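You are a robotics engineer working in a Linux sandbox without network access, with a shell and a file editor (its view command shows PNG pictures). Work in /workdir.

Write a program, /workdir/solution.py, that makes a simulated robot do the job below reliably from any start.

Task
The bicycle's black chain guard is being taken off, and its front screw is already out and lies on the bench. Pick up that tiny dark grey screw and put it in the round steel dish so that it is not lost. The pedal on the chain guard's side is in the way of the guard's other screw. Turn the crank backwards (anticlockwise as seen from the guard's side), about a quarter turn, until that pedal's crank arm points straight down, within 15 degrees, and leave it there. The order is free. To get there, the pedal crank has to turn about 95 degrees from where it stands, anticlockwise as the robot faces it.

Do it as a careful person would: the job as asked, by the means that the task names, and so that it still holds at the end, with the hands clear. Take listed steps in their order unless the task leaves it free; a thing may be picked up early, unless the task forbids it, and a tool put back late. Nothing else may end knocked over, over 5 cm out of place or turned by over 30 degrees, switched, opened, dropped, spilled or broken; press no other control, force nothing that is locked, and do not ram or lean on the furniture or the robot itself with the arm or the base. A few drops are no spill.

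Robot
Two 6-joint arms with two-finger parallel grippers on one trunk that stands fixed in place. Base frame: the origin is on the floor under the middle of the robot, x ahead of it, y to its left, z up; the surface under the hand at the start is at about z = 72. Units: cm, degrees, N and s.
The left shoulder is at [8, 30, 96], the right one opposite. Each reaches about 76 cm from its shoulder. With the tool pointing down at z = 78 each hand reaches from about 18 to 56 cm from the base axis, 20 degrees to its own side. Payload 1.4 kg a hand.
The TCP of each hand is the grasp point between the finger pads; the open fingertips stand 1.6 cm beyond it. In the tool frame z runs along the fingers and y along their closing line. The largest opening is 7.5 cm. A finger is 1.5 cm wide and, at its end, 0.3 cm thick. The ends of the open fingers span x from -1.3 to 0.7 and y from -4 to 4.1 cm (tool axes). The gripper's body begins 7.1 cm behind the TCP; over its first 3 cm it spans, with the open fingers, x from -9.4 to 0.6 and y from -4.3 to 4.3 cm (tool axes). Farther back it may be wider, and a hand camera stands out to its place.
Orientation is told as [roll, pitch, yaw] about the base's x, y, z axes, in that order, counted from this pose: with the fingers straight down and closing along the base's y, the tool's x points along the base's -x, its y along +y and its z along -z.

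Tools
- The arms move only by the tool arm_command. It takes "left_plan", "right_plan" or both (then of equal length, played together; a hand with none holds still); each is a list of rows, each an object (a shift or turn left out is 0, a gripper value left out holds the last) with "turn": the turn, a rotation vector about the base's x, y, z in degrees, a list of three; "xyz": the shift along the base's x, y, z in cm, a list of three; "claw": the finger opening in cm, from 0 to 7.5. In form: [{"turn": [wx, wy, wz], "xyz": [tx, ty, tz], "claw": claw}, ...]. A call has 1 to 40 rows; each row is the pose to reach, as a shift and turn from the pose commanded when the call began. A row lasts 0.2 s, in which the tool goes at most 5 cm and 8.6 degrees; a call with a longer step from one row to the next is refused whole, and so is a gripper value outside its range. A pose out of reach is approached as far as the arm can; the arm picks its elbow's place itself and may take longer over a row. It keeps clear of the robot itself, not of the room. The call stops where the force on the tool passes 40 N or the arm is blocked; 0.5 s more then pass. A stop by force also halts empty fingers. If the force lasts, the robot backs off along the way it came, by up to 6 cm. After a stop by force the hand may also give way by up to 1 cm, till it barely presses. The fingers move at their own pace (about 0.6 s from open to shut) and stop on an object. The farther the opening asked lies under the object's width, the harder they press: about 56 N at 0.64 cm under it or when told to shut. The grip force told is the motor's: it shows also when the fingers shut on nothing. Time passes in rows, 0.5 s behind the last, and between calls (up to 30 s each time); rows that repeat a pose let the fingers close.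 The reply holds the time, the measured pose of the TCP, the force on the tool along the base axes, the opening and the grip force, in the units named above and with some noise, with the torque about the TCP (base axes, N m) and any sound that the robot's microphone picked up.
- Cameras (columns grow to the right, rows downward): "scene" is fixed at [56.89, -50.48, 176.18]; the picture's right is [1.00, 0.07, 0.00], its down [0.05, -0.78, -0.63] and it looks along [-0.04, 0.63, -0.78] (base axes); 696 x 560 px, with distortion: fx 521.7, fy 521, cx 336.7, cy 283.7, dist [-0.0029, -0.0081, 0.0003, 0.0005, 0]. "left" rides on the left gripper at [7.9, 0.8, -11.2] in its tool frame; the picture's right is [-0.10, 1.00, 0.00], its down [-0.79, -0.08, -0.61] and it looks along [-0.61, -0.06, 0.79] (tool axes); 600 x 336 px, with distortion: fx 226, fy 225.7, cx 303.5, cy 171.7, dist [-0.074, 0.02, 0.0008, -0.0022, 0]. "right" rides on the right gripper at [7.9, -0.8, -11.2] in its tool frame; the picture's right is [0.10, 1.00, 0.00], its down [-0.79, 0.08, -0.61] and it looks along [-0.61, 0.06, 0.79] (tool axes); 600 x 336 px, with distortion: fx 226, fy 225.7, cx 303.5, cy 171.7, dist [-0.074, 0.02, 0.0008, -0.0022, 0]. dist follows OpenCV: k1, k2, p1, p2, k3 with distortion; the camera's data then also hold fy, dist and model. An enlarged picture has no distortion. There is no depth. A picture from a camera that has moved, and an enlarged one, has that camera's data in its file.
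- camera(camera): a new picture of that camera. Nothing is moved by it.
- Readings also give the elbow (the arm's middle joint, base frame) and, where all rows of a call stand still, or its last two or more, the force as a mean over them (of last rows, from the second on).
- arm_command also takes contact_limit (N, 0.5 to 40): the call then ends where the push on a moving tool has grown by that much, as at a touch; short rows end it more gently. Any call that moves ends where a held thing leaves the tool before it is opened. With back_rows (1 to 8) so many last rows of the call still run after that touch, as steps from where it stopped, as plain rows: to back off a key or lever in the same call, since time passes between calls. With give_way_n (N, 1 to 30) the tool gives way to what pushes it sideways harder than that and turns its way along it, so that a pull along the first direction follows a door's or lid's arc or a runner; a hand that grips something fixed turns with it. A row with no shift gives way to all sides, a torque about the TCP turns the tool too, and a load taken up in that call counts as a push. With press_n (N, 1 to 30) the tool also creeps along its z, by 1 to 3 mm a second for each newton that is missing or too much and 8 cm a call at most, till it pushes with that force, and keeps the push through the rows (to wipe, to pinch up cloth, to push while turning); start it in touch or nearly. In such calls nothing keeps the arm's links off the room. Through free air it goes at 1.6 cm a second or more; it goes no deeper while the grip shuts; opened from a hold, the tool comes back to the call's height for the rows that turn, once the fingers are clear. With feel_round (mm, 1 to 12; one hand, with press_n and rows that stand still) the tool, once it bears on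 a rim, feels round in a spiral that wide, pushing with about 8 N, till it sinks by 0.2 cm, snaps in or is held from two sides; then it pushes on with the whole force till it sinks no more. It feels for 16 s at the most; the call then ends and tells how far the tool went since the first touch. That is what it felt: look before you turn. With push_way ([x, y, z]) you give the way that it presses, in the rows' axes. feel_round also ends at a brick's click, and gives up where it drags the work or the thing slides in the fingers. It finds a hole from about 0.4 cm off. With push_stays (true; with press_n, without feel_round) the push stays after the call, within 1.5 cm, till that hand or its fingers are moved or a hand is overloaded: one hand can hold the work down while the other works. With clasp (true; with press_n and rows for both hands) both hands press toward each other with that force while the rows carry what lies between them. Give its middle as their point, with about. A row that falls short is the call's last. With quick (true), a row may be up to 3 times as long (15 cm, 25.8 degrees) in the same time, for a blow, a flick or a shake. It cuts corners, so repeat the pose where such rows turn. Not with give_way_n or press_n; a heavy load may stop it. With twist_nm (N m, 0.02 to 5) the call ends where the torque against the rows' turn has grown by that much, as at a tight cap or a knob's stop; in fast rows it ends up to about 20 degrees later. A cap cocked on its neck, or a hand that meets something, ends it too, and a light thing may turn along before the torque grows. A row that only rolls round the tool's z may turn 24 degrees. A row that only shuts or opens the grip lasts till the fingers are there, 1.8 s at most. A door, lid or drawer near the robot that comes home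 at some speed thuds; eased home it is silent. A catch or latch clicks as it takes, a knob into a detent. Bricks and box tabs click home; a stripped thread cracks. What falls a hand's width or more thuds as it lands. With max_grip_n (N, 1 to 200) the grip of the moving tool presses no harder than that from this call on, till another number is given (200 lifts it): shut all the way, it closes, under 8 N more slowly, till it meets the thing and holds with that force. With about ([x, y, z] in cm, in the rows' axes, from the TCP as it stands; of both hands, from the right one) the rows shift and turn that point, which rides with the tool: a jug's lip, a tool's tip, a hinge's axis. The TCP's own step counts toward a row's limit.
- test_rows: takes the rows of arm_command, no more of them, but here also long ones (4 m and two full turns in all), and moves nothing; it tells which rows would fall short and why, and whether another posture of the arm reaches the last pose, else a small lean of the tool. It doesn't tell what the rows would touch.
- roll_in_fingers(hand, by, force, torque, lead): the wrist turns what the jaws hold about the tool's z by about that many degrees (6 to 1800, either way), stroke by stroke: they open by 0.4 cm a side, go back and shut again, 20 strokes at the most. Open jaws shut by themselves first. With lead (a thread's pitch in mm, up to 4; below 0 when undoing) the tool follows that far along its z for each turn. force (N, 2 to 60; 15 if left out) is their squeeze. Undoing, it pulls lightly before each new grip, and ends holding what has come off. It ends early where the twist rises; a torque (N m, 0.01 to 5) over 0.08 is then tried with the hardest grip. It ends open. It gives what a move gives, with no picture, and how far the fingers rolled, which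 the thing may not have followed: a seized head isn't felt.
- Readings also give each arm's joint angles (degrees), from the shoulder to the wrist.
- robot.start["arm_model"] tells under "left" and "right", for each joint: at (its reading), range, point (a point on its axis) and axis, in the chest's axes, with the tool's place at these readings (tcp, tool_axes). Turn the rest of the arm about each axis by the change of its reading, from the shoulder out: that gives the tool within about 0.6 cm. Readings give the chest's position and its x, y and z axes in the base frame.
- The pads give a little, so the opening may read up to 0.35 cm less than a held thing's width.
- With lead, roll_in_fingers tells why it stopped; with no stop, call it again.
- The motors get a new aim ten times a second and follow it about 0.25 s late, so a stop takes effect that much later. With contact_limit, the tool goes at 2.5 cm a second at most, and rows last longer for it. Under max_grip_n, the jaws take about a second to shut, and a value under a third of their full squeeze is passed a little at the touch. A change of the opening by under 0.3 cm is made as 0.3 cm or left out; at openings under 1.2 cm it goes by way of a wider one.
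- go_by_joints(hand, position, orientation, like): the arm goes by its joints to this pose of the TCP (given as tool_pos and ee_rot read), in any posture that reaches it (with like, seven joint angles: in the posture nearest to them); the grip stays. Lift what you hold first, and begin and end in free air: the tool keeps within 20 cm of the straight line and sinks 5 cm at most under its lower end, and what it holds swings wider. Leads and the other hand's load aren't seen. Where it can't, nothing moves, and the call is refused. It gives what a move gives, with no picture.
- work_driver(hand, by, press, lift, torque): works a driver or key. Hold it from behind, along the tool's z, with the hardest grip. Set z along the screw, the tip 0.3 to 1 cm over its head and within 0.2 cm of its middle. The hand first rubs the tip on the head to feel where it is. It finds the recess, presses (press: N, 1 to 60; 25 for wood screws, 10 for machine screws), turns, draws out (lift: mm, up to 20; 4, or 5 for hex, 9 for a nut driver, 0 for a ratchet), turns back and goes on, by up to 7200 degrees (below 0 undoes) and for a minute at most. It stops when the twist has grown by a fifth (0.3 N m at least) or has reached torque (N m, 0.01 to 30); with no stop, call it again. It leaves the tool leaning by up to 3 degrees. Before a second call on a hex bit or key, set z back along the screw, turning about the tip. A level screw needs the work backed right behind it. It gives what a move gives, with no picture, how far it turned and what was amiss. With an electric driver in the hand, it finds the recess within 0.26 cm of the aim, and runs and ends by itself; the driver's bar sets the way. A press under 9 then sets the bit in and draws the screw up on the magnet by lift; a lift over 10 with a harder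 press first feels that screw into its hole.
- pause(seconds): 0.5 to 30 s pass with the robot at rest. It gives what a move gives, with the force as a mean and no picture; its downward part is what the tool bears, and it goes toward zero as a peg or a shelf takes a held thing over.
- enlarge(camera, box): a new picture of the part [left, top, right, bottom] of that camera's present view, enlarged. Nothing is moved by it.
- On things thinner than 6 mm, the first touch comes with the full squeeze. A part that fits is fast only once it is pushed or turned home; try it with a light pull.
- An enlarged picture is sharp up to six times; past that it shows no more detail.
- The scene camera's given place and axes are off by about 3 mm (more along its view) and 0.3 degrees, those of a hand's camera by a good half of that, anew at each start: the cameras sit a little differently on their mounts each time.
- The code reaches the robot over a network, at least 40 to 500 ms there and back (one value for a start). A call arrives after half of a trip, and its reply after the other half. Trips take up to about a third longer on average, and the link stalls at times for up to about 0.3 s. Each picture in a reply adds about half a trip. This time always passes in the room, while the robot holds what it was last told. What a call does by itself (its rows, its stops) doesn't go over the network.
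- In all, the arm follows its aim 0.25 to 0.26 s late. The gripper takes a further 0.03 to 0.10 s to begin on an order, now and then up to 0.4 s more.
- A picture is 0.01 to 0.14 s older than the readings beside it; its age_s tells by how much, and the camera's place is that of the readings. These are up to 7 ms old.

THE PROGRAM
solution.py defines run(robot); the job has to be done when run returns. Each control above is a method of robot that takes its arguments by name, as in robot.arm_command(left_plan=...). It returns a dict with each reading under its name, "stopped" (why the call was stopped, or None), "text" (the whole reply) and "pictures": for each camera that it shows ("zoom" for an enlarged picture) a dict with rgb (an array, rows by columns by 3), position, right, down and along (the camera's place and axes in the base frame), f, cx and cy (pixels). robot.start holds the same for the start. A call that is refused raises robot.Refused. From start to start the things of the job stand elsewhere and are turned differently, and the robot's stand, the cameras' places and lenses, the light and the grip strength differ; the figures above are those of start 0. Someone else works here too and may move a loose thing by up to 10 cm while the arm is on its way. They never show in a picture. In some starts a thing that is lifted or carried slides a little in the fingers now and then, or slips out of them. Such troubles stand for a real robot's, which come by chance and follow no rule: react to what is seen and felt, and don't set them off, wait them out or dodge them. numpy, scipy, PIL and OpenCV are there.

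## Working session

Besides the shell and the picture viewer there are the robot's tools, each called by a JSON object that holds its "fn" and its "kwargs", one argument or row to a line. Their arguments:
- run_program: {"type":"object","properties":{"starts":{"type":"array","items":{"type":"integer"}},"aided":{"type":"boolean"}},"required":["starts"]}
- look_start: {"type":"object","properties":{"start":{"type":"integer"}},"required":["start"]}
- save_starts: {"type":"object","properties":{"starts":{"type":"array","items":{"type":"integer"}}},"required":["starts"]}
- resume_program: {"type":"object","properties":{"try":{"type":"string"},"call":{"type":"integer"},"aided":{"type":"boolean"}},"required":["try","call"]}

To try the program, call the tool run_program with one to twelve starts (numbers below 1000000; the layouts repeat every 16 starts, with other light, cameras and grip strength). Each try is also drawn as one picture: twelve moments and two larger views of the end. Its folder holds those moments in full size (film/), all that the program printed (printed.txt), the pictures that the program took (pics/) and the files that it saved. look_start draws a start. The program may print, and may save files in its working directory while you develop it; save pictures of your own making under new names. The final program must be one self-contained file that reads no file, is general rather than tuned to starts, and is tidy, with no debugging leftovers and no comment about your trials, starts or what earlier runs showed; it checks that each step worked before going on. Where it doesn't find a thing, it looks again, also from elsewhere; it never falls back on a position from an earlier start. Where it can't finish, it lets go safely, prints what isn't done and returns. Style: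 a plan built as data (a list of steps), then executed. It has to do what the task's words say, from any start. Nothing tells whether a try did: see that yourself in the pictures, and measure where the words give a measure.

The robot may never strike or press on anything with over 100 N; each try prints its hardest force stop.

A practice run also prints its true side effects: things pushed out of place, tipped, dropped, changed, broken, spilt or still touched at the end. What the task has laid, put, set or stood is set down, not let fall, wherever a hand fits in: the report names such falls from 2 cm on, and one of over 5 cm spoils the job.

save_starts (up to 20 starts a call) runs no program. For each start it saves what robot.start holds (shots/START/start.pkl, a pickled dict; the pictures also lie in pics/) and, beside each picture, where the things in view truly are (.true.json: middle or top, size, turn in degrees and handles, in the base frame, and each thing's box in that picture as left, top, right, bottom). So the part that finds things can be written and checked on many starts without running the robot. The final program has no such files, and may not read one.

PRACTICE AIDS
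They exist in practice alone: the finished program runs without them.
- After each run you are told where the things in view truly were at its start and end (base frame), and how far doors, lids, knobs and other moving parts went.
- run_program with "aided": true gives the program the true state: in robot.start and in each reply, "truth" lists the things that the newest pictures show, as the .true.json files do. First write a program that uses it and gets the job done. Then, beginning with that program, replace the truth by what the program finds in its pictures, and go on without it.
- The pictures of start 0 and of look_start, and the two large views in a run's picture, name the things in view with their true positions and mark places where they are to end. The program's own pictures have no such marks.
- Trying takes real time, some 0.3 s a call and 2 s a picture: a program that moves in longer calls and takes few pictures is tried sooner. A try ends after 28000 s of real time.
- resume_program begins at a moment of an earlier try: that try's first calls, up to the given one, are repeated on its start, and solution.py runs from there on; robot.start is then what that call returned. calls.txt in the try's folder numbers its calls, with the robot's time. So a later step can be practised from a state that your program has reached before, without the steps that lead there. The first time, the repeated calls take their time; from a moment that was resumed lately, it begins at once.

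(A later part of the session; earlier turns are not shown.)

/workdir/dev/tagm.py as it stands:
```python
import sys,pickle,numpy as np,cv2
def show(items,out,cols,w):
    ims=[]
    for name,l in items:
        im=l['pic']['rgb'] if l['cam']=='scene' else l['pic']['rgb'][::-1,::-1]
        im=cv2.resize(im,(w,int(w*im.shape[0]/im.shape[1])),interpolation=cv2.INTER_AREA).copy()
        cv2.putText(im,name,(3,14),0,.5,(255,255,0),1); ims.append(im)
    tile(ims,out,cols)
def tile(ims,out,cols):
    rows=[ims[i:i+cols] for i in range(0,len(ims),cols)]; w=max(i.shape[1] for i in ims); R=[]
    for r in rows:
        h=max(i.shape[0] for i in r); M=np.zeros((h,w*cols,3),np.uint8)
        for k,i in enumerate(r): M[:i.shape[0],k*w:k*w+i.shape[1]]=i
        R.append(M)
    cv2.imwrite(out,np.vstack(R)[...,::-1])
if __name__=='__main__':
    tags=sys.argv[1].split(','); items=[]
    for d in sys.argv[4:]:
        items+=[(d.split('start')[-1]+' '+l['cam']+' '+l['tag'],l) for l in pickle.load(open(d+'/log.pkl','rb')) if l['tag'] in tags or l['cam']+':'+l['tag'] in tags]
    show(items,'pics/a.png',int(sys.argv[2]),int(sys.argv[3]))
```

```bash
cd /workdir && ls -la . src dev && cat src/1_see.py
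```

```text
.:
total 44
drwxr-xr-x  8 agent agent 4096 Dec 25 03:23 .
drwxr-xr-x 22 root  root  4096 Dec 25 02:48 ..
drwxr-xr-x  2 agent agent 4096 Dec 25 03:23 dev
drwxr-xr-x  2 agent agent 4096 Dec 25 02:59 pics
drwxr-xr-x 20 agent agent 4096 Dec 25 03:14 runs
drwxr-xr-x 18 agent agent 4096 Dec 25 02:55 shots
-rw-r--r--  1 agent agent 5478 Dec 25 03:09 solution.py
drwxr-xr-x  2 agent agent 4096 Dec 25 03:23 src
drwxr-xr-x  3 agent agent 4096 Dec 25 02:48 start0

dev:
total 64
drwxr-xr-x 2 agent agent 4096 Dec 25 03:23 .
drwxr-xr-x 8 agent agent 4096 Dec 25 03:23 ..
-rw-r--r-- 1 agent agent 2646 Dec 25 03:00 base.py
-rw-r--r-- 1 agent agent 5043 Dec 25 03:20 crank.py
-rw-r--r-- 1 agent agent  382 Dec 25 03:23 devlog.py
-rw-r--r-- 1 agent agent 1044 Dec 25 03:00 e1.py
-rw-r--r-- 1 agent agent 2083 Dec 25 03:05 e2.py
-rw-r--r-- 1 agent agent 2832 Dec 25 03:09 e3.py
-rw-r--r-- 1 agent agent  731 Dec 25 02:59 mont.py
-rw-r--r-- 1 agent agent 4482 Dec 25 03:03 reg.py
-rw-r--r-- 1 agent agent 2382 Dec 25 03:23 t_see.py
-rw-r--r-- 1 agent agent 1036 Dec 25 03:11 tagm.py
-rw-r--r-- 1 agent agent 1395 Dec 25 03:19 tips.py
-rw-r--r-- 1 agent agent  468 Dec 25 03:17 v1.py

src:
total 28
drwxr-xr-x 2 agent agent  4096 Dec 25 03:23 .
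drwxr-xr-x 8 agent agent  4096 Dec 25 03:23 ..
-rw-r--r-- 1 agent agent 20429 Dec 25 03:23 1_see.py
"""Put the chain guard's loose screw in the steel dish, then turn the near pedal straight down.

All places are kept in the scene camera's frame.  The hands' readings are some degrees off, so
every hand picture is matched against the scene camera's view of the bench's pattern, which tells
where that hand truly is.  Units: cm and degrees.
"""
from collections import namedtuple
from copy import copy
from itertools import product

import cv2
import numpy as np
from scipy.optimize import least_squares
from scipy.spatial.transform import Rotation

BENCH_Z = 72.0
WORK_X, WORK_Y = (32.0, 88.0), (-56.0, 32.0)    # the part of the bench that is searched
UP = np.array([0.0, 0.0, 1.0])

HEAD_RADIUS, HEAD_HEIGHT = 0.5, 0.4
SHANK_RADIUS, SHANK_LENGTH = 0.26, 1.1

RIM_RADIUS, FLOOR_RADIUS, DISH_HEIGHT, DISH_FLOOR = 7.4, 5.9, 4.2, 0.15

CRANK_LENGTH = 17.9
AXLE_HEIGHT = 33.8                              # over the bench
PEDAL_HALF = np.array([4.2, 3.3, 1.15])         # along its spindle, across its tread, thickness
ARM_DEPTH, RING_DEPTH, RING_RADIUS = 6.4, 10.4, 10.0    # depths count from the pedal's middle
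CRANK_DOWN = -90.0                              # crank angles count from +y towards +z


class Trouble(Exception):
    """A step did not work."""


# ---------------------------------------------------------------- geometry

def spun(axis, degrees):
    """Rotation matrices about a unit axis (or many) by an angle (or many)."""
    vectors = np.asarray(axis, float) * np.asarray(degrees, float)[..., None]
    matrices = Rotation.from_rotvec(vectors.reshape(-1, 3), degrees=True).as_matrix()
    return matrices.reshape(vectors.shape[:-1] + (3, 3))


def turn_matrix(vector):
    return Rotation.from_rotvec(vector, degrees=True).as_matrix()


def turn_vector(matrix):
    return Rotation.from_matrix(matrix).as_rotvec(degrees=True)


def level(heading):
    """The level unit vector with this heading."""
    angle = np.radians(heading)
    return np.stack([np.cos(angle), np.sin(angle), 0 * angle], -1)


def unit(vector):
    return vector / np.linalg.norm(vector, axis=-1, keepdims=True)


def in_work_area(point):
    return WORK_X[0] < point[0] < WORK_X[1] and WORK_Y[0] < point[1] < WORK_Y[1]


def blur(image, sigma):
    return cv2.GaussianBlur(image, (0, 0), sigma)


class View:
    """A picture and the camera that took it."""

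    def __init__(self, picture):
        self.rgb = np.ascontiguousarray(picture["rgb"], np.uint8)
        self.size = np.array(self.rgb.shape[1::-1])
        self.eye = np.array(picture["position"], float)
        self.axes = np.array([picture["right"], picture["down"], picture["along"]], float)
        self.focal = np.array([picture["f"], picture.get("fy", picture["f"])], float)
        self.centre = np.array([picture["cx"], picture["cy"]], float)
        self.dist = picture.get("dist")

    def moved(self, turn, pivot, shift):
        view = copy(self)
        view.eye = pivot + turn @ (self.eye - pivot) + shift
        view.axes = self.axes @ turn.T
        return view

    def distort(self, xy):
        if self.dist is None:
            return xy
        k1, k2, p1, p2, k3 = self.dist
        x, y = np.moveaxis(np.clip(xy, -3, 3), -1, 0)
        r2 = x * x + y * y
        gain = 1 + r2 * (k1 + r2 * (k2 + r2 * k3))
        bent = np.stack([x * gain + 2 * p1 * x * y + p2 * (r2 + 2 * x * x),
                         y * gain + 2 * p2 * x * y + p1 * (r2 + 2 * y * y)], -1)
        return np.where(r2[..., None] < 4, bent, 10 * xy)

    def project(self, points):
        local = (np.asarray(points, float) - self.eye) @ self.axes.T
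        xy = local[..., :2] / np.maximum(local[..., 2:], 1e-2)
        return self.centre + self.focal * self.distort(xy)

    def on_plane(self, pixels, z):
        seen = (np.asarray(pixels, float) - self.centre) / self.focal
        xy = seen
        for _ in range(0 if self.dist is None else 6):
            xy = xy + seen - self.distort(xy)
        rays = xy @ self.axes[:2] + self.axes[2]
        return self.eye + rays * (z - self.eye[2]) / np.minimum(rays[..., 2:], -1e-2)

    def sample(self, image, points):
        """The image's values at a 2-D array of places in the room, and which are in view."""
        pixels = self.project(points)
        inside = np.all((pixels >= 0) & (pixels <= self.size - 1), -1)
        pixels = np.clip(pixels, -1, self.size).astype(np.float32)
        values = cv2.remap(image, pixels, None, cv2.INTER_LINEAR, borderMode=cv2.BORDER_REPLICATE)
        return values, inside

    def scale_at(self, point):
        """Pixels to the centimetre at that place."""
        return self.focal[0] / max((point - self.eye) @ self.axes[2], 1.0)

    def box_round(self, points):
        """The picture's box that holds these places, or None if they are out of view."""
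        pixels = self.project(points)
        low = np.clip(np.floor(pixels.min(0)), 0, self.size)
        high = np.clip(np.ceil(pixels.max(0)), 0, self.size)
        return [int(edge) for edge in (*low, *high)] if np.all(high - low >= 8) else None


# ---------------------------------------------------------------- where a hand camera truly is

def bright_part(rgb):
    grey = blur(rgb.max(-1), 1)
    return cv2.erode((grey > 0.55 * np.percentile(grey, 80)).astype(np.uint8), np.ones((5, 5)))


def pattern(rgb, valid):
    """The bench's veins, freed of shading and colour cast."""
    logs = np.log(rgb.astype(np.float32) + 8)
    weight = valid.astype(np.float32)[..., None]
    layers = np.stack([2 * (logs[..., 0] - logs[..., 2]), logs.mean(-1)], -1) * weight
    fine, coarse = (blur(layers, s) / (blur(weight, s)[..., None] + 1e-4) for s in (1, 6))
    return np.clip(fine - coarse, -0.15, 0.15) * weight


def peak_offset(before, peak, after):
    return 0.5 * (before - after) / min(before - 2 * peak + after, -1e-9)


def match_bench(view, references, reach, half):
    """Bench points known from the reference views, and the pixels at which `view` shows them."""
    width, height = view.size
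    ground = view.on_plane(np.stack(np.meshgrid(np.arange(width), np.arange(height)), -1), BENCH_Z)
    near = np.linalg.norm(ground - view.eye, axis=-1) < min(150, 7 * (view.eye[2] - BENCH_Z))
    expected, known = np.zeros((height, width, 2), np.float32), np.zeros((height, width), bool)
    for reference in references:
        layers, inside = reference.sample(np.dstack([reference.rgb, bright_part(reference.rgb)]), ground)
        valid = inside & near & (layers[..., 3] > 0)
        expected[valid] = pattern(layers[..., :3], valid)[valid]
        known |= valid
    clear = bright_part(view.rgb)
    seen = np.pad(pattern(view.rgb, clear), ((reach, reach), (reach, reach), (0, 0)))
    points, pixels = [], []
    for v, u in product(range(half, height - half, 12), range(half, width - half, 16)):
        patch = np.s_[v - half:v + half + 1, u - half:u + half + 1]
        if known[patch].mean() < 0.8 or clear[patch].mean() < 0.7:
            continue
        window = seen[v - half:v + half + 1 + 2 * reach, u - half:u + half + 1 + 2 * reach]
        fit = cv2.matchTemplate(window, expected[patch], cv2.TM_CCOEFF_NORMED)
        j, i = np.unravel_index(np.argmax(fit), fit.shape)
        if fit[j, i] > 0.5 and 0 < min(i, j) and max(i, j) < 2 * reach:
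            points.append(ground[v, u])
            pixels.append([u + i - reach + peak_offset(*fit[j, i - 1:i + 2]),
                           v + j - reach + peak_offset(*fit[j - 1:j + 2, i])])
    return np.array(points), np.array(pixels)


def register(view, references, pivot, doubt):
    """The turn about `pivot` and the shift that lay `view` onto the bench's pattern, or None.

    `doubt` is how many degrees the view may be off."""
    def misses(change):
        placed = view.moved(turn_matrix(change[:3]), pivot, change[3:])
        return placed.project(points) - pixels

    def residuals(change, softness):
        miss = misses(change)
        length = np.linalg.norm(miss, axis=1, keepdims=True) + 1e-9
        robust = miss / length * np.sqrt(np.log1p((length / softness) ** 2))
        return np.r_[robust.ravel(), change[:3] / doubt, change[3:] / 0.7]

    change = np.zeros(6)
    for reach, half in ((int(12 + 3 * doubt), 20), (10, 16), (5, 14)):
        placed = view.moved(turn_matrix(change[:3]), pivot, change[3:])
        points, pixels = match_bench(placed, references, reach, half)
        if len(points) < 12:
            return None
        for softness in (reach / 3, max(1.0, reach / 10)):
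            change = least_squares(residuals, change, args=(softness,), max_nfev=40).x
    agreeing = np.linalg.norm(misses(change), axis=1) < 1.5
    if agreeing.sum() < 25 or agreeing.mean() < 0.5 or np.linalg.norm(change[3:]) > 4:
        return None
    return turn_matrix(change[:3]), change[3:]


# ---------------------------------------------------------------- the dish

def find_dish(views):
    """The middle of the dish's foot, from the circle that its rim makes when seen from above."""
    cell = 0.2
    xs, ys = np.arange(WORK_X[0] - 8, WORK_X[1] + 8, cell), np.arange(WORK_Y[0] - 8, WORK_Y[1] + 8, cell)
    grid = np.stack(np.broadcast_arrays(xs[None], ys[:, None], BENCH_Z + DISH_HEIGHT), -1)
    span = cell * np.arange(-round(RIM_RADIUS / cell) - 3, round(RIM_RADIUS / cell) + 4)
    offset = span[None] + 1j * span[:, None]
    ring = np.exp(-0.5 * ((np.abs(offset) - RIM_RADIUS) / 0.15) ** 2)
    kernel = (ring / ring.sum() * np.exp(2j * np.angle(offset))).astype(np.complex64)
    votes = []
    for view in views:
        grey, inside = view.sample(np.log(blur(view.rgb.mean(-1, dtype=np.float32), 0.7) + 8), grid)
        slope = cv2.Scharr(grey, -1, 1, 0) / 32 + 1j * cv2.Scharr(grey, -1, 0, 1) / 32
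        edges = inside * np.clip(np.abs(slope) / 0.04, 0, 1) ** 2 * np.exp(2j * np.angle(slope))
        votes.append(sum(cv2.filter2D(np.float32(part(edges)), -1, np.float32(part(kernel)),
                                      borderType=cv2.BORDER_CONSTANT) for part in (np.real, np.imag)))
    votes = np.clip(votes, 0, 1)
    j, i = np.unravel_index(np.argmax((votes ** 2).sum(0)), votes.shape[1:])
    log("dish", xs[i], ys[j], votes[:, j, i], [v[np.hypot(xs[None] - xs[i], ys[:, None] - ys[j]) > 3].max() for v in votes])  # DEV
    return np.array([xs[i], ys[j], BENCH_Z]) if votes[:, j, i].max() > 0.4 else None


# ---------------------------------------------------------------- the screw

Screw = namedtuple("Screw", "head heading likeness")    # heading: from tip to head; None if upright


def darkening(rgb, window):
    """How much darker than its surroundings each pixel is in all three colours, from 0 to 1."""
    around = cv2.medianBlur(rgb, int(np.clip(window, 5, 250)) | 1).astype(np.float32)
    return 1 - ((blur(rgb.astype(np.float32), 0.7) + 4) / (around + 4)).max(-1)


def find_specks(view):
    """Places on the bench where the view shows a lone dark spot of about the screw's size."""
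    middle = view.on_plane(view.size / 2, BENCH_Z)
    dark = darkening(view.rgb, 5 * max(view.scale_at(middle), view.focal[0] / 200))
    mask = cv2.morphologyEx(np.uint8(dark > 0.22), cv2.MORPH_CLOSE, np.ones((3, 3)))
    count, _, stats, centres = cv2.connectedComponentsWithStats(mask)
    grey = view.rgb.max(-1)
    bench = np.percentile(grey, 80)
    circle = level(np.arange(0, 360, 15))[None] * 1.8
    specks = []
    for (left, top, width, height, area), centre in zip(stats[1:count], centres[1:count]):
        place = view.on_plane(centre, BENCH_Z + 0.6)
        scale = view.scale_at(place)
        if not (in_work_area(place) and 0.12 < area / scale ** 2 < 2.5 and max(width, height) < 2.8 * scale):
            continue
        surroundings, _ = view.sample(grey, place + circle)
        if np.percentile(surroundings, 35) > 0.55 * bench:
            depth = dark[top:top + height, left:left + width].max()
            specks.append((depth * min(area / scale ** 2, 0.6), place - 0.6 * UP))
    return [place for _, place in sorted(specks, key=lambda speck: -speck[0])]


def screw_shape(heading):
    """The head's height, and the edge points of the head and of the shank about the head's middle."""
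    if heading is None:
        axis, height = UP, SHANK_LENGTH + HEAD_HEIGHT / 2
    else:
        axis = unit(SHANK_LENGTH * level(heading) + (HEAD_RADIUS - SHANK_RADIUS) * UP)
        height = HEAD_RADIUS * np.hypot(*axis[:2]) + HEAD_HEIGHT / 2 * axis[2]
    spokes = spun(axis, np.arange(0, 360, 20)) @ level((heading or 0) + 90)
    ends = (HEAD_HEIGHT / 2, -HEAD_HEIGHT / 2, -HEAD_HEIGHT / 2 - SHANK_LENGTH)
    return height, [np.vstack([radius * spokes + end * axis for end in pair])
                    for radius, pair in ((HEAD_RADIUS, ends[:2]), (SHANK_RADIUS, ends[1:]))]


def fit_screw(view, place, reach=1.2):
    """The standing or lying screw whose outline best fits the dark spot near `place` on the floor."""
    scale, half = 20, 26
    for reach in (reach, 0.6):
        middle = place + 0.7 * UP
        sight = unit(middle - view.eye)
        across = unit(np.cross(sight, UP + 1e-3))
        frame = np.array([across, np.cross(sight, across)])
        radius = half + int(reach * scale)
        steps = np.arange(-radius - 16, radius + 17) / scale
        smooth = blur(view.rgb, max(0.3, 0.4 * view.scale_at(middle) / scale))
        crop, _ = view.sample(smooth, middle + np.stack(np.meshgrid(steps, steps), -1) @ frame)
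        dark = np.clip((darkening(crop, 3.2 * scale) - 0.1) / 0.22, 0, 1)
        dark = cv2.morphologyEx(dark, cv2.MORPH_CLOSE, cv2.getStructuringElement(cv2.MORPH_ELLIPSE, (7, 7)))
        dark = dark[16:-16, 16:-16]
        fits = []
        for heading in [None, *range(0, 360, 15)]:
            height, parts = screw_shape(heading)
            anchor = -(SHANK_LENGTH / 2) * level(heading) if heading is not None else np.zeros(3)
            template = np.zeros((2 * half + 1,) * 2, np.uint8)
            for part in parts:
                rays = place + height * UP + part - anchor - view.eye
                flat = rays * ((middle - view.eye) @ sight / (rays @ sight))[:, None] @ frame.T
                hull = cv2.convexHull(np.int32(np.rint(8 * (flat * scale + half))))
                cv2.fillConvexPoly(template, hull, 255, shift=3)
            fit = cv2.matchTemplate(dark, blur(np.float32(template), 1.0), cv2.TM_CCOEFF_NORMED)
            _, likeness, _, corner = cv2.minMaxLoc(fit)
            through = middle + (np.array(corner) + half - radius) / scale @ frame
            found = view.on_plane(view.project(through), middle[2]) - 0.7 * UP
            fits.append((likeness, found, Screw(found + height * UP - anchor, heading, likeness)))
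        _, place, screw = max(fits, key=lambda fit: fit[0])
    contrast = darkening(crop, 3.2 * scale)[16 + radius - 12:16 + radius + 13, 16 + radius - 12:16 + radius + 13].max()
    log("fit", screw, "standing", fits[0][0], "contrast", contrast)  # DEV
    keep_picture(np.hstack([crop[16:-16, 16:-16], np.uint8(np.dstack([dark * 255] * 3))]))  # DEV
    return screw if contrast > 0.3 else screw._replace(likeness=0.0)


# ---------------------------------------------------------------- the crank

class Crank:
    """The near crank; rows of `values` hold the pedal's middle, the axle's heading, the crank's
    angle and the tread's slant."""

    def __init__(self, values):
        self.values = np.asarray(values, float)
        self.pedal = self.values[..., :3]
        self.heading, self.angle, self.slant = np.moveaxis(self.values[..., 3:], -1, 0)
        self.frame = spun(UP, self.heading)
        self.axle = self.frame[..., 0]
        self.arm_frame = self.frame @ spun([1, 0, 0], self.angle)
        self.pedal_frame = self.frame @ spun([1, 0, 0], self.slant)
        self.hub = self.pedal - CRANK_LENGTH * self.arm_frame[..., 1]    # in the pedal's plane

    def turned(self, angle, slant):
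        pedal = self.hub + CRANK_LENGTH * (self.frame @ spun([1, 0, 0], angle))[..., 1]
        return Crank(np.r_[pedal, self.heading, angle, slant])

    def outline(self, eye, margin, count):
        """Points just inside and just outside the outlines that `eye` sees, and their weights."""
        boxes = [(self.pedal, self.pedal_frame, PEDAL_HALF, 1.0),
                 ((self.pedal + self.hub) / 2 + ARM_DEPTH * self.axle, self.arm_frame, np.array([0.5, 7.5, 0.65]), 0.5)]
        inner, outer, weights = [], [], []
        for middle, frame, half, worth in boxes:
            sight = np.einsum("nij,ni->nj", frame, eye - middle)
            back = frame.transpose(0, 2, 1)
            for along, signs in product(range(3), product((-1, 1), repeat=2)):
                out = np.roll([0, *signs], along)
                edge = np.tile(out * half, (count, 1))
                edge[:, along] = half[along] * ((2 * np.arange(count) + 1) / count - 1)
                inner.append(middle[:, None] + (edge - out * np.minimum(margin, 0.8 * half)) @ back)
                outer.append(middle[:, None] + (edge + out * margin) @ back)
                on_outline = (sight * out > half).sum(1) == 1
                length = 2 * half[along] * np.sqrt(1 - unit(sight)[:, along] ** 2)
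                weights.append(np.repeat((worth * on_outline * length / count)[:, None], count, 1))
        spokes = spun([1, 0, 0], np.linspace(-170, -40, 5 * count))[..., 1] @ self.frame.transpose(0, 2, 1)
        ring = self.hub + RING_DEPTH * self.axle
        inner.append(ring[:, None] + (RING_RADIUS - margin) * spokes)
        outer.append(ring[:, None] + (RING_RADIUS + margin) * spokes)
        facing = np.abs((unit(eye - ring) * self.axle).sum(1))
        weights.append(np.repeat(facing[:, None] * 3.2 / count, 5 * count, 1))
        return [np.concatenate(parts, 1) for parts in (inner, outer, weights)]


def crank_scorer(views, margin, count):
    """A function that tells, for each view, the length of cranks' outlines that is dark on bright."""
    darkness = []
    for view in views:
        grey = view.rgb.mean(-1, dtype=np.float32)
        dark = np.clip((0.55 - grey / np.percentile(grey, 85)) / 0.2, 0, 1).astype(np.float32)
        scale = view.scale_at(np.array([60.0, 10.0, BENCH_Z + AXLE_HEIGHT]))
        darkness.append(blur(dark, np.clip(0.5 * margin * scale, 0.6, 12)))

    def score(values):
        scores = []
        for start in range(0, len(values), 4000):
            cranks, block = Crank(values[start:start + 4000]), []
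            for view, dark in zip(views, darkness):
                inner, outer, weights = cranks.outline(view.eye, margin, count)
                (within, seen), (without, also_seen) = view.sample(dark, inner), view.sample(dark, outer)
                block.append((weights * seen * also_seen * (1.5 * within - without - 0.5)).sum(1))
            scores.append(block)
        return np.hstack(scores)
    return score


def find_crank(views, hubs, angles, heading):
    """The crank that fits the views best, searched about these hubs and angles, or None."""
    seeds = np.array([[*(hub + CRANK_LENGTH * (spun(UP, heading) @ spun([1, 0, 0], angle))[:, 1]), heading, angle, 0]
                      for angle in angles for hub in np.zeros((1, 3))])
    values = (seeds[:, None] + np.pad(hubs, ((0, 0), (0, 3)))).reshape(-1, 6)
    values = np.vstack([values + [0, 0, 0, 0, 0, slant] for slant in (-45, 0, 45, 90)])
    ranked = values[np.argsort(-crank_scorer(views, 1.0, 2)(values).sum(0))]
    rivals = []
    while len(rivals) < 6 and len(ranked):
        rivals.append(ranked[0])
        ranked = ranked[(np.linalg.norm(ranked[:, :3] - ranked[0, :3], axis=1) > 3) | (ranked[:, 5] != ranked[0, 5])]
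    random = np.random.default_rng(0)
    for margin, kept in ((0.7, 3), (0.4, 2), (0.2, 1)):
        score = crank_scorer(views, margin, 5)
        for shrink in (1, 0.8, 0.6, 0.5, 0.4):
            for index, rival in enumerate(rivals):
                tries = rival + random.normal(size=(250, 6)) * [1, 1, 1, 4, 5, 18] * margin * shrink
                rivals[index] = tries[np.argsort(-score(tries).sum(0))[:10]].mean(0)
        scores = score(np.array(rivals))
        order = np.argsort(-scores.sum(0))[:kept]
        log("cranks", np.array(rivals)[order], scores.sum(0))  # DEV
        rivals, support = [rivals[index] for index in order], scores[:, order[0]]
    log("crank", rivals[0], support)  # DEV
    return Crank(rivals[0]) if np.sort(support)[-2:].min() > 6 and support.sum() > 22 else None
```

```bash
cd /workdir && cat dev/base.py && cat dev/e3.py && cat dev/devlog.py && cat dev/t_see.py
```

```text
import numpy as np, pickle, time, cv2
from scipy.spatial.transform import Rotation as Rot
from scipy.optimize import least_squares
np.set_printoptions(precision=2,suppress=True,linewidth=200)
R0=np.diag([-1.,1,-1])
def rpy(a): return Rot.from_euler('xyz',a,degrees=True).as_matrix()@R0
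def ori(az,tilt,roll=0): return rpy([0,-tilt,az])@Rot.from_euler('z',roll,degrees=True).as_matrix()
def proj(p,X):
    d=np.asarray(X,float)-p['position']; z=d@p['along']
    x=(d@p['right'])/z; y=(d@p['down'])/z
    if 'dist' in p:
        k1,k2,p1,p2,k3=p['dist']; r2=x*x+y*y; g=1+k1*r2+k2*r2*r2+k3*r2**3
        x,y=x*g+2*p1*x*y+p2*(r2+2*x*x), y*g+p1*(r2+2*y*y)+2*p2*x*y
    return np.stack([p['cx']+p['f']*x,p['cy']+p.get('fy',p['f'])*y],-1)
def fk(m,q):
    R=np.eye(3);t=np.zeros(3)
    for a,p,at,qq in zip(m['axis'],m['point'],m['at'],q):
        Ri=Rot.from_rotvec(np.radians(qq-at)*np.array(a)).as_matrix(); p=np.array(p)
        t=t+R@(p-Ri@p); R=R@Ri
    return R@np.array(m['tcp'])+t+[0,0,96], R@np.array(m['tool_axes']).T
def ik(m,P,R):
    idx=[0,1,3,4,5,6]; lo,hi=np.array(m['range'])[idx].T
    def res(x):
        q=np.zeros(7);q[idx]=x;p,r=fk(m,q)
        return np.r_[p-P,20*Rot.from_matrix(r@R.T).as_rotvec()]
    s=least_squares(res,np.array(m['at'])[idx],bounds=(lo,hi))
    return s.x,np.linalg.norm(s.fun)
class Rig:
    def __init__(s,robot): s.r=robot; s.st=dict(robot.start); s.log=[]
    def pose(s,h): return np.array(s.st[h+'_tool_pos']),rpy(s.st[h+'_ee_rot'])
    def cmd(s,**k):
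        r=s.r.arm_command(**k); s.st.update(r); return r
    def move(s,h,P=None,R=None,claw=None,step=3.,ang=6.,hold=0,**k):
        p,r=s.pose(h); d=np.zeros(3) if P is None else np.array(P)-p
        w=np.zeros(3) if R is None else Rot.from_matrix(R@r.T).as_rotvec(degrees=True)
        n=int(max(1,np.ceil(np.linalg.norm(d)/step),np.ceil(np.linalg.norm(w)/ang)))
        rows=[{'xyz':list(d*i/n),'turn':list(w*i/n)} for i in list(range(1,n+1))+[n]*hold]
        if claw is not None: rows[0]['claw']=claw
        return s.cmd(**{h+'_plan':rows},**k)
    def snap(s,c,box=None,tag=''):
        r=s.r.camera(camera=c) if box is None else s.r.enlarge(camera=c,box=[int(round(b)) for b in box])
        p=r['pictures'][c if box is None else 'zoom']
        s.log.append(dict(cam=c,tag=tag,pic=p,st={k:v for k,v in s.st.items() if k not in('pictures','text','arm_model')},truth=r.get('truth')))
        return p
    def save(s): pickle.dump(s.log,open('log.pkl','wb'))
    def show(s,h,tag=''):
        st=s.st; print(tag,st['t'],st[h+'_tool_pos'],st[h+'_ee_rot'],'F',st[h+'_wrist_force'],'w',st[h+'_grip_width'],st[h+'_joint angles'],st['stopped'])
def box(p,pts):
    uv=proj(p,np.array(pts,float)); h,w=p['rgb'].shape[:2]
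    return [max(0,uv[:,0].min()),max(0,uv[:,1].min()),min(w,uv[:,0].max()),min(h,uv[:,1].max())]
def run(robot):
    g=Rig(robot); T={t['name']:t for t in robot.start['truth']}; sc=robot.start['pictures']['scene']
    C={k:list(g.pose(k)) for k in('left','right')}; out=[]
    def go(h,P,R,hold=0,claw=None,step=3,tag='',**k):
        p,r=C[h]; P=np.array(P,float); d=P-p; w=Rot.from_matrix(R@r.T).as_rotvec(degrees=True)
        n=int(max(1,np.ceil(np.linalg.norm(d)/step),np.ceil(np.linalg.norm(w)/6)))
        rows=[{'xyz':list(d*i/n),'turn':list(w*i/n)} for i in list(range(1,n+1))+[n]*hold]
        if claw is not None: rows[0]['claw']=claw
        g.cmd(**{h+'_plan':rows},**k); C[h]=[P,R]; rep(h,tag)
    def rep(h,tag):
        P,R=C[h]
        out.append(f"{tag:8s} t {g.st['t']} P {P} dP {g.pose(h)[0]-P} dR {Rot.from_matrix(g.pose(h)[1]@R.T).as_rotvec(degrees=True)} F {g.st[h+'_wrist_force']} w {g.st[h+'_grip_width']} {g.st[h+'_gripper_force']} {g.st['stopped']} {[k for k in g.st if 'sound' in k]}")
    go('right',[28,-30,105],ori(30,20)); go('left',[28,30,105],ori(-30,20))
    g.snap('scene',None,'all')
    for ys in((-48,-10),(-14,24)):
        g.snap('scene',box(sc,[(x,y,72) for x in(35,85) for y in ys]),'ortho')
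    g.snap('scene',box(sc,[(x,y,z) for x in(46,80) for y in(-14,30) for z in(86,112)]),'bike')
    H=np.array(T['right pedal']['centre']); hub=np.array(T['pedal crank']['pivot']); hub[0]=H[0]
    u,v=proj(sc,H); g.snap('scene',[u-60,v-48,u+60,v+48],'pedal')
    for h in('left','right'):
        g.snap(h,None,'cal'); g.snap(h,[150,30,450,198],'calz')
    go('right',[32,-20,122],ori(35,45)); go('left',[32,26,122],ori(-20,45))
    for h in('left','right'):
        g.snap(h,[150,30,450,198],'side')
    R=ori(0,90,90)
    go('left',H-[16,0,0],R,tag='pre'); g.snap('left',[150,30,450,198],'pre')
    go('left',H-[2,0,0],R,step=1.5,tag='in'); g.snap('left',[150,30,450,198],'in')
    go('left',H-[2,0,0],R,claw=0,hold=5,tag='grip',max_grip_n=30)
    r=np.linalg.norm(H-hub); a0=np.arctan2(H[2]-hub[2],H[1]-hub[1]); A=np.linspace(a0,-np.pi/2,33)
    for k in range(4):
        p=C['left'][0]; Ps=[hub+[-2,r*np.cos(a),r*np.sin(a)] for a in A[8*k+1:8*k+9]]
        g.cmd(left_plan=[{'xyz':list(P-p)} for P in Ps]); C['left'][0]=Ps[-1]; rep('left','arc')
    P=C['left'][0]; go('left',P,R,claw=7.5,hold=4,tag='open'); go('left',P-[13,0,0],R,step=1.5,tag='out')
    go('left',[38,14,100],R); go('left',[32,26,122],ori(-20,45))
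    for h in('left','right'):
        g.snap(h,[150,30,450,198],'side2')
    go('right',[28,-30,105],ori(30,20)); go('left',[28,30,105],ori(-30,20))
    g.snap('scene',box(sc,[(x,y,z) for x in(46,80) for y in(-14,30) for z in(86,112)]),'bike2')
    g.save(); open('out.txt','w').write('\n'.join(out))
import numpy as np
np.set_printoptions(precision=2, suppress=True, linewidth=220)
LOG=[]; KEPT=[]; VIEWS=[]
def _f(a):
    if isinstance(a,(float,np.floating)): return f"{a:.2f}"
    if isinstance(a,(list,tuple)): return "["+" ".join(_f(b) for b in a)+"]"
    return " ".join(str(a).split())
def log(*a): LOG.append(" ".join(_f(x) for x in a))
def keep_picture(im): KEPT.append(im)
import sys,glob,pickle,time,json; sys.path.insert(0,'dev')
exec(open('src/1_see.py').read()); exec(open('dev/devlog.py').read())
from base import rpy
from tagm import tile
DIRS=sorted(glob.glob('runs/006*'))+['runs/005_start2']
def truth(d): return {t['name']:t for t in json.load(open(f"shots/{d.split('start')[-1]}/pics/000_scene.true.json"))['things']}
def load(d):
    import os
    if os.path.exists(d+'/v.pkl'): return pickle.load(open(d+'/v.pkl','rb'))
    lg=pickle.load(open(d+'/log.pkl','rb')); refs=[View(l['pic']) for l in lg if l['tag'] in('all','ortho')]; cal={}; out={}; s=d[-7:]
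    for l in lg:
        h=l['cam']; v=View(l['pic'])
        if h!='scene':
            tcp=np.array(l['st'][h+'_tool_pos']); R=rpy(l['st'][h+'_ee_rot'])
            if h in cal: v=v.moved(R@cal[h][0]@R.T,tcp,cal[h][1]); tcp=tcp+cal[h][1]
            if l['tag'] in('cal','side','side2'):
                r=register(v,refs,tcp,6 if h not in cal else 3); s+=f" | {h[0]} {l['tag']} "+('None' if r is None else f"{R.T@turn_vector(r[0])} {r[1]}")
                if r:
                    v=v.moved(r[0],tcp,r[1])
                    if h not in cal: cal[h]=(R.T@r[0]@R,r[1])
        out.setdefault(l['tag'],[]).append(v)
    print(' '.join(s.split())); pickle.dump(out,open(d+'/v.pkl','wb')); return out
if __name__=='__main__':
  mode=sys.argv[1]
  for d in DIRS:
    V=load(d); T=truth(d); LOG.clear(); t=time.time()
    if mode=='dish':
        D=find_dish(V['all']+V['ortho']+V['cal']+V['calz']); print(d[-7:],D-T['steel parts dish']['centre'],LOG[-1])
    if mode=='speck':
        S=np.array(T['front guard screw']['centre']); s=d[-7:]
        for v in V['ortho']+V['calz']:
            c=find_specks(v); s+=' | '+' '.join(f"{np.linalg.norm((p-S)[:2]):.1f}:{fit_screw(v,p).likeness:.2f}" for p in c[:5])
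        print(s)
    if mode=='crank':
        hubs=np.array(list(product(np.arange(46,76,1.5),np.arange(-14,16,1.5),[BENCH_Z+AXLE_HEIGHT])))
        c=find_crank(V['bike']+V['side'],hubs,np.arange(-15,26,5),0); P=np.array(T['pedal crank']['handles'][0])
        print(d[-7:],None if c is None else c.pedal-P,LOG[-1],round(time.time()-t,1))
        if c is None: continue
        hubs=c.hub+np.array(list(product([-1,0,1],repeat=3)))
        c2=find_crank(V['bike2']+V['side2'],hubs,np.arange(-140,26,5),c.heading); print('        ',None if c2 is None else c2.hub-c.hub,LOG[-1])
```

```bash
cd /workdir && time python3 dev/t_see.py crank; nproc; free -g
```

```text
_start0 [0.25 0.19 0.19] crank [ 60.05 18.19 107.29 -0.88 4.53 36.75] [15.88 20.8 19.68] 1.9
         [ 0.28  0.22 -0.06] crank [ 60.07 0.76 87.92 -1.75 -89.37 -11.19] [28.79 19.46 34.22]
_start1 [-0.09  0.83  0.38] crank [ 59.71 23.83 107.48 -0.75 4.93 37.24] [12.56 22.09 22.38] 1.9
         [ 0.28  0.1  -0.07] crank [ 59.76 6.16 87.97 -1.27 -89.8 -9.03] [34.6 21.51 31.12]
start10 [-0.3  -0.02 -0.04] crank [ 59.5 17.98 107.06 -0.94 4.7 36.55] [21.87 16.37 21.06] 1.9
         [ 0.13 -0.14  0.12] crank [ 59.34 -0.19 87.82 0.13 -90.61 12.42] [20.65 30.58 24.42]
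start11 [ 0.28 -0.55  0.02] crank [ 55.08 12.45 107.12 -0.92 4.62 35.6 ] [22.01 19.26 19.68] 1.9
         [0.16 0.35 0.03] crank [ 54.95 -5.06 87.81 -2.52 -90.03 -6.24] [32.44 22.17 18.42]
start13 [0.01 0.45 0.  ] crank [ 59.81 13.45 107.1 -0.56 4.39 39.25] [24.77 18.43 18.7 ] 1.8
         [ 0.18  0.11 -0.07] crank [ 59.81 -3.95 87.76 0.23 -88.9 4.63] [18.49 29.23 24.37]
start14 [ 0.1   0.08 -0.13] crank [ 59.9 18.08 106.97 -0.85 4.44 42.69] [24.32 16.56 13.34] 1.9
         [ 0.09  0.25 -0.52] crank [ 59.72 1.19 87.18 0.69 -87.77 -13.36] [31.54 20.79 -9.47]
start15 [ 0.39 -0.28 -0.52] crank [ 60.19 17.72 106.58 -1.42 0.22 14.74] [30.07 15.63 8.07] 1.9
         [ 0.3   0.08 -0.63] crank [ 60.05 0.55 87.99 -0.19 -87.98 -10.9 ] [31.01 9.64 15.98]
_start3 [ 0.05  0.45 -0.02] crank [ 54.85 23.45 107.08 -1.58 3.53 30.06] [13.22 22.95 18.38] 1.9
         [ 0.35  0.13 -0.13] crank [ 54.7 5.75 87.95 -2.33 -89.88 -4.25] [33.05 18.3 31.99]
_start5 [-0.44  0.43 -0.02] crank [ 54.36 13.43 107.08 -0.67 5.44 37.44] [23.14 17.91 20.71] 1.9
         [-0.   -0.16  0.26] crank [ 54.14 -4.69 87.75 -1.07 -90.44 10.35] [19.72 31.32 20.9 ]
_start6 [-0.31  0.07 -0.13] crank [ 54.49 18.07 106.97 -1.41 4.35 36.01] [18.85 22.43 21.19] 1.8
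         [0.29 0.29 0.05] crank [ 54.36 0.75 87.77 -3.23 -89.24 -7.49] [29.59 22. 32.78]
_start7 [ 0.72 -0.72  0.21] crank [ 60.52 17.28 107.31 -0.96 4.52 36.89] [22.88 20.81 21.3 ] 1.8
         [ 0.27 -0.57 -0.1 ] crank [ 60.48 -0.91 87.9 1.3 -89.3 7.39] [30.39 29.57 25.7 ]
_start8 [-0.58  0.24  0.14] crank [ 59.22 23.24 107.24 -0.57 5.87 74.58] [29.41 -2.54 15.51] 2.0
         None crank [ 58.91 6.01 86.81 -1.87 -91.65 49.69] [ 5.24 19.91 3.07]
_start2 [-0.19 -0.14 -0.02] crank [ 64.61 17.86 107.08 -1. 4.84 38.27] [25.82 20.16 18.44] 1.8
         [ 0.24 -0.03  0.43] crank [ 64.54 0.32 88.1 -0.88 -88.98 8.06] [27.48 28.95 20.32]
2
               total        used        free      shared  buff/cache   available
Mem:               3           0           3           0           0           3
Swap:              0           0           0
real	0m43.018s
user	0m42.747s
sys	0m0.700s
```

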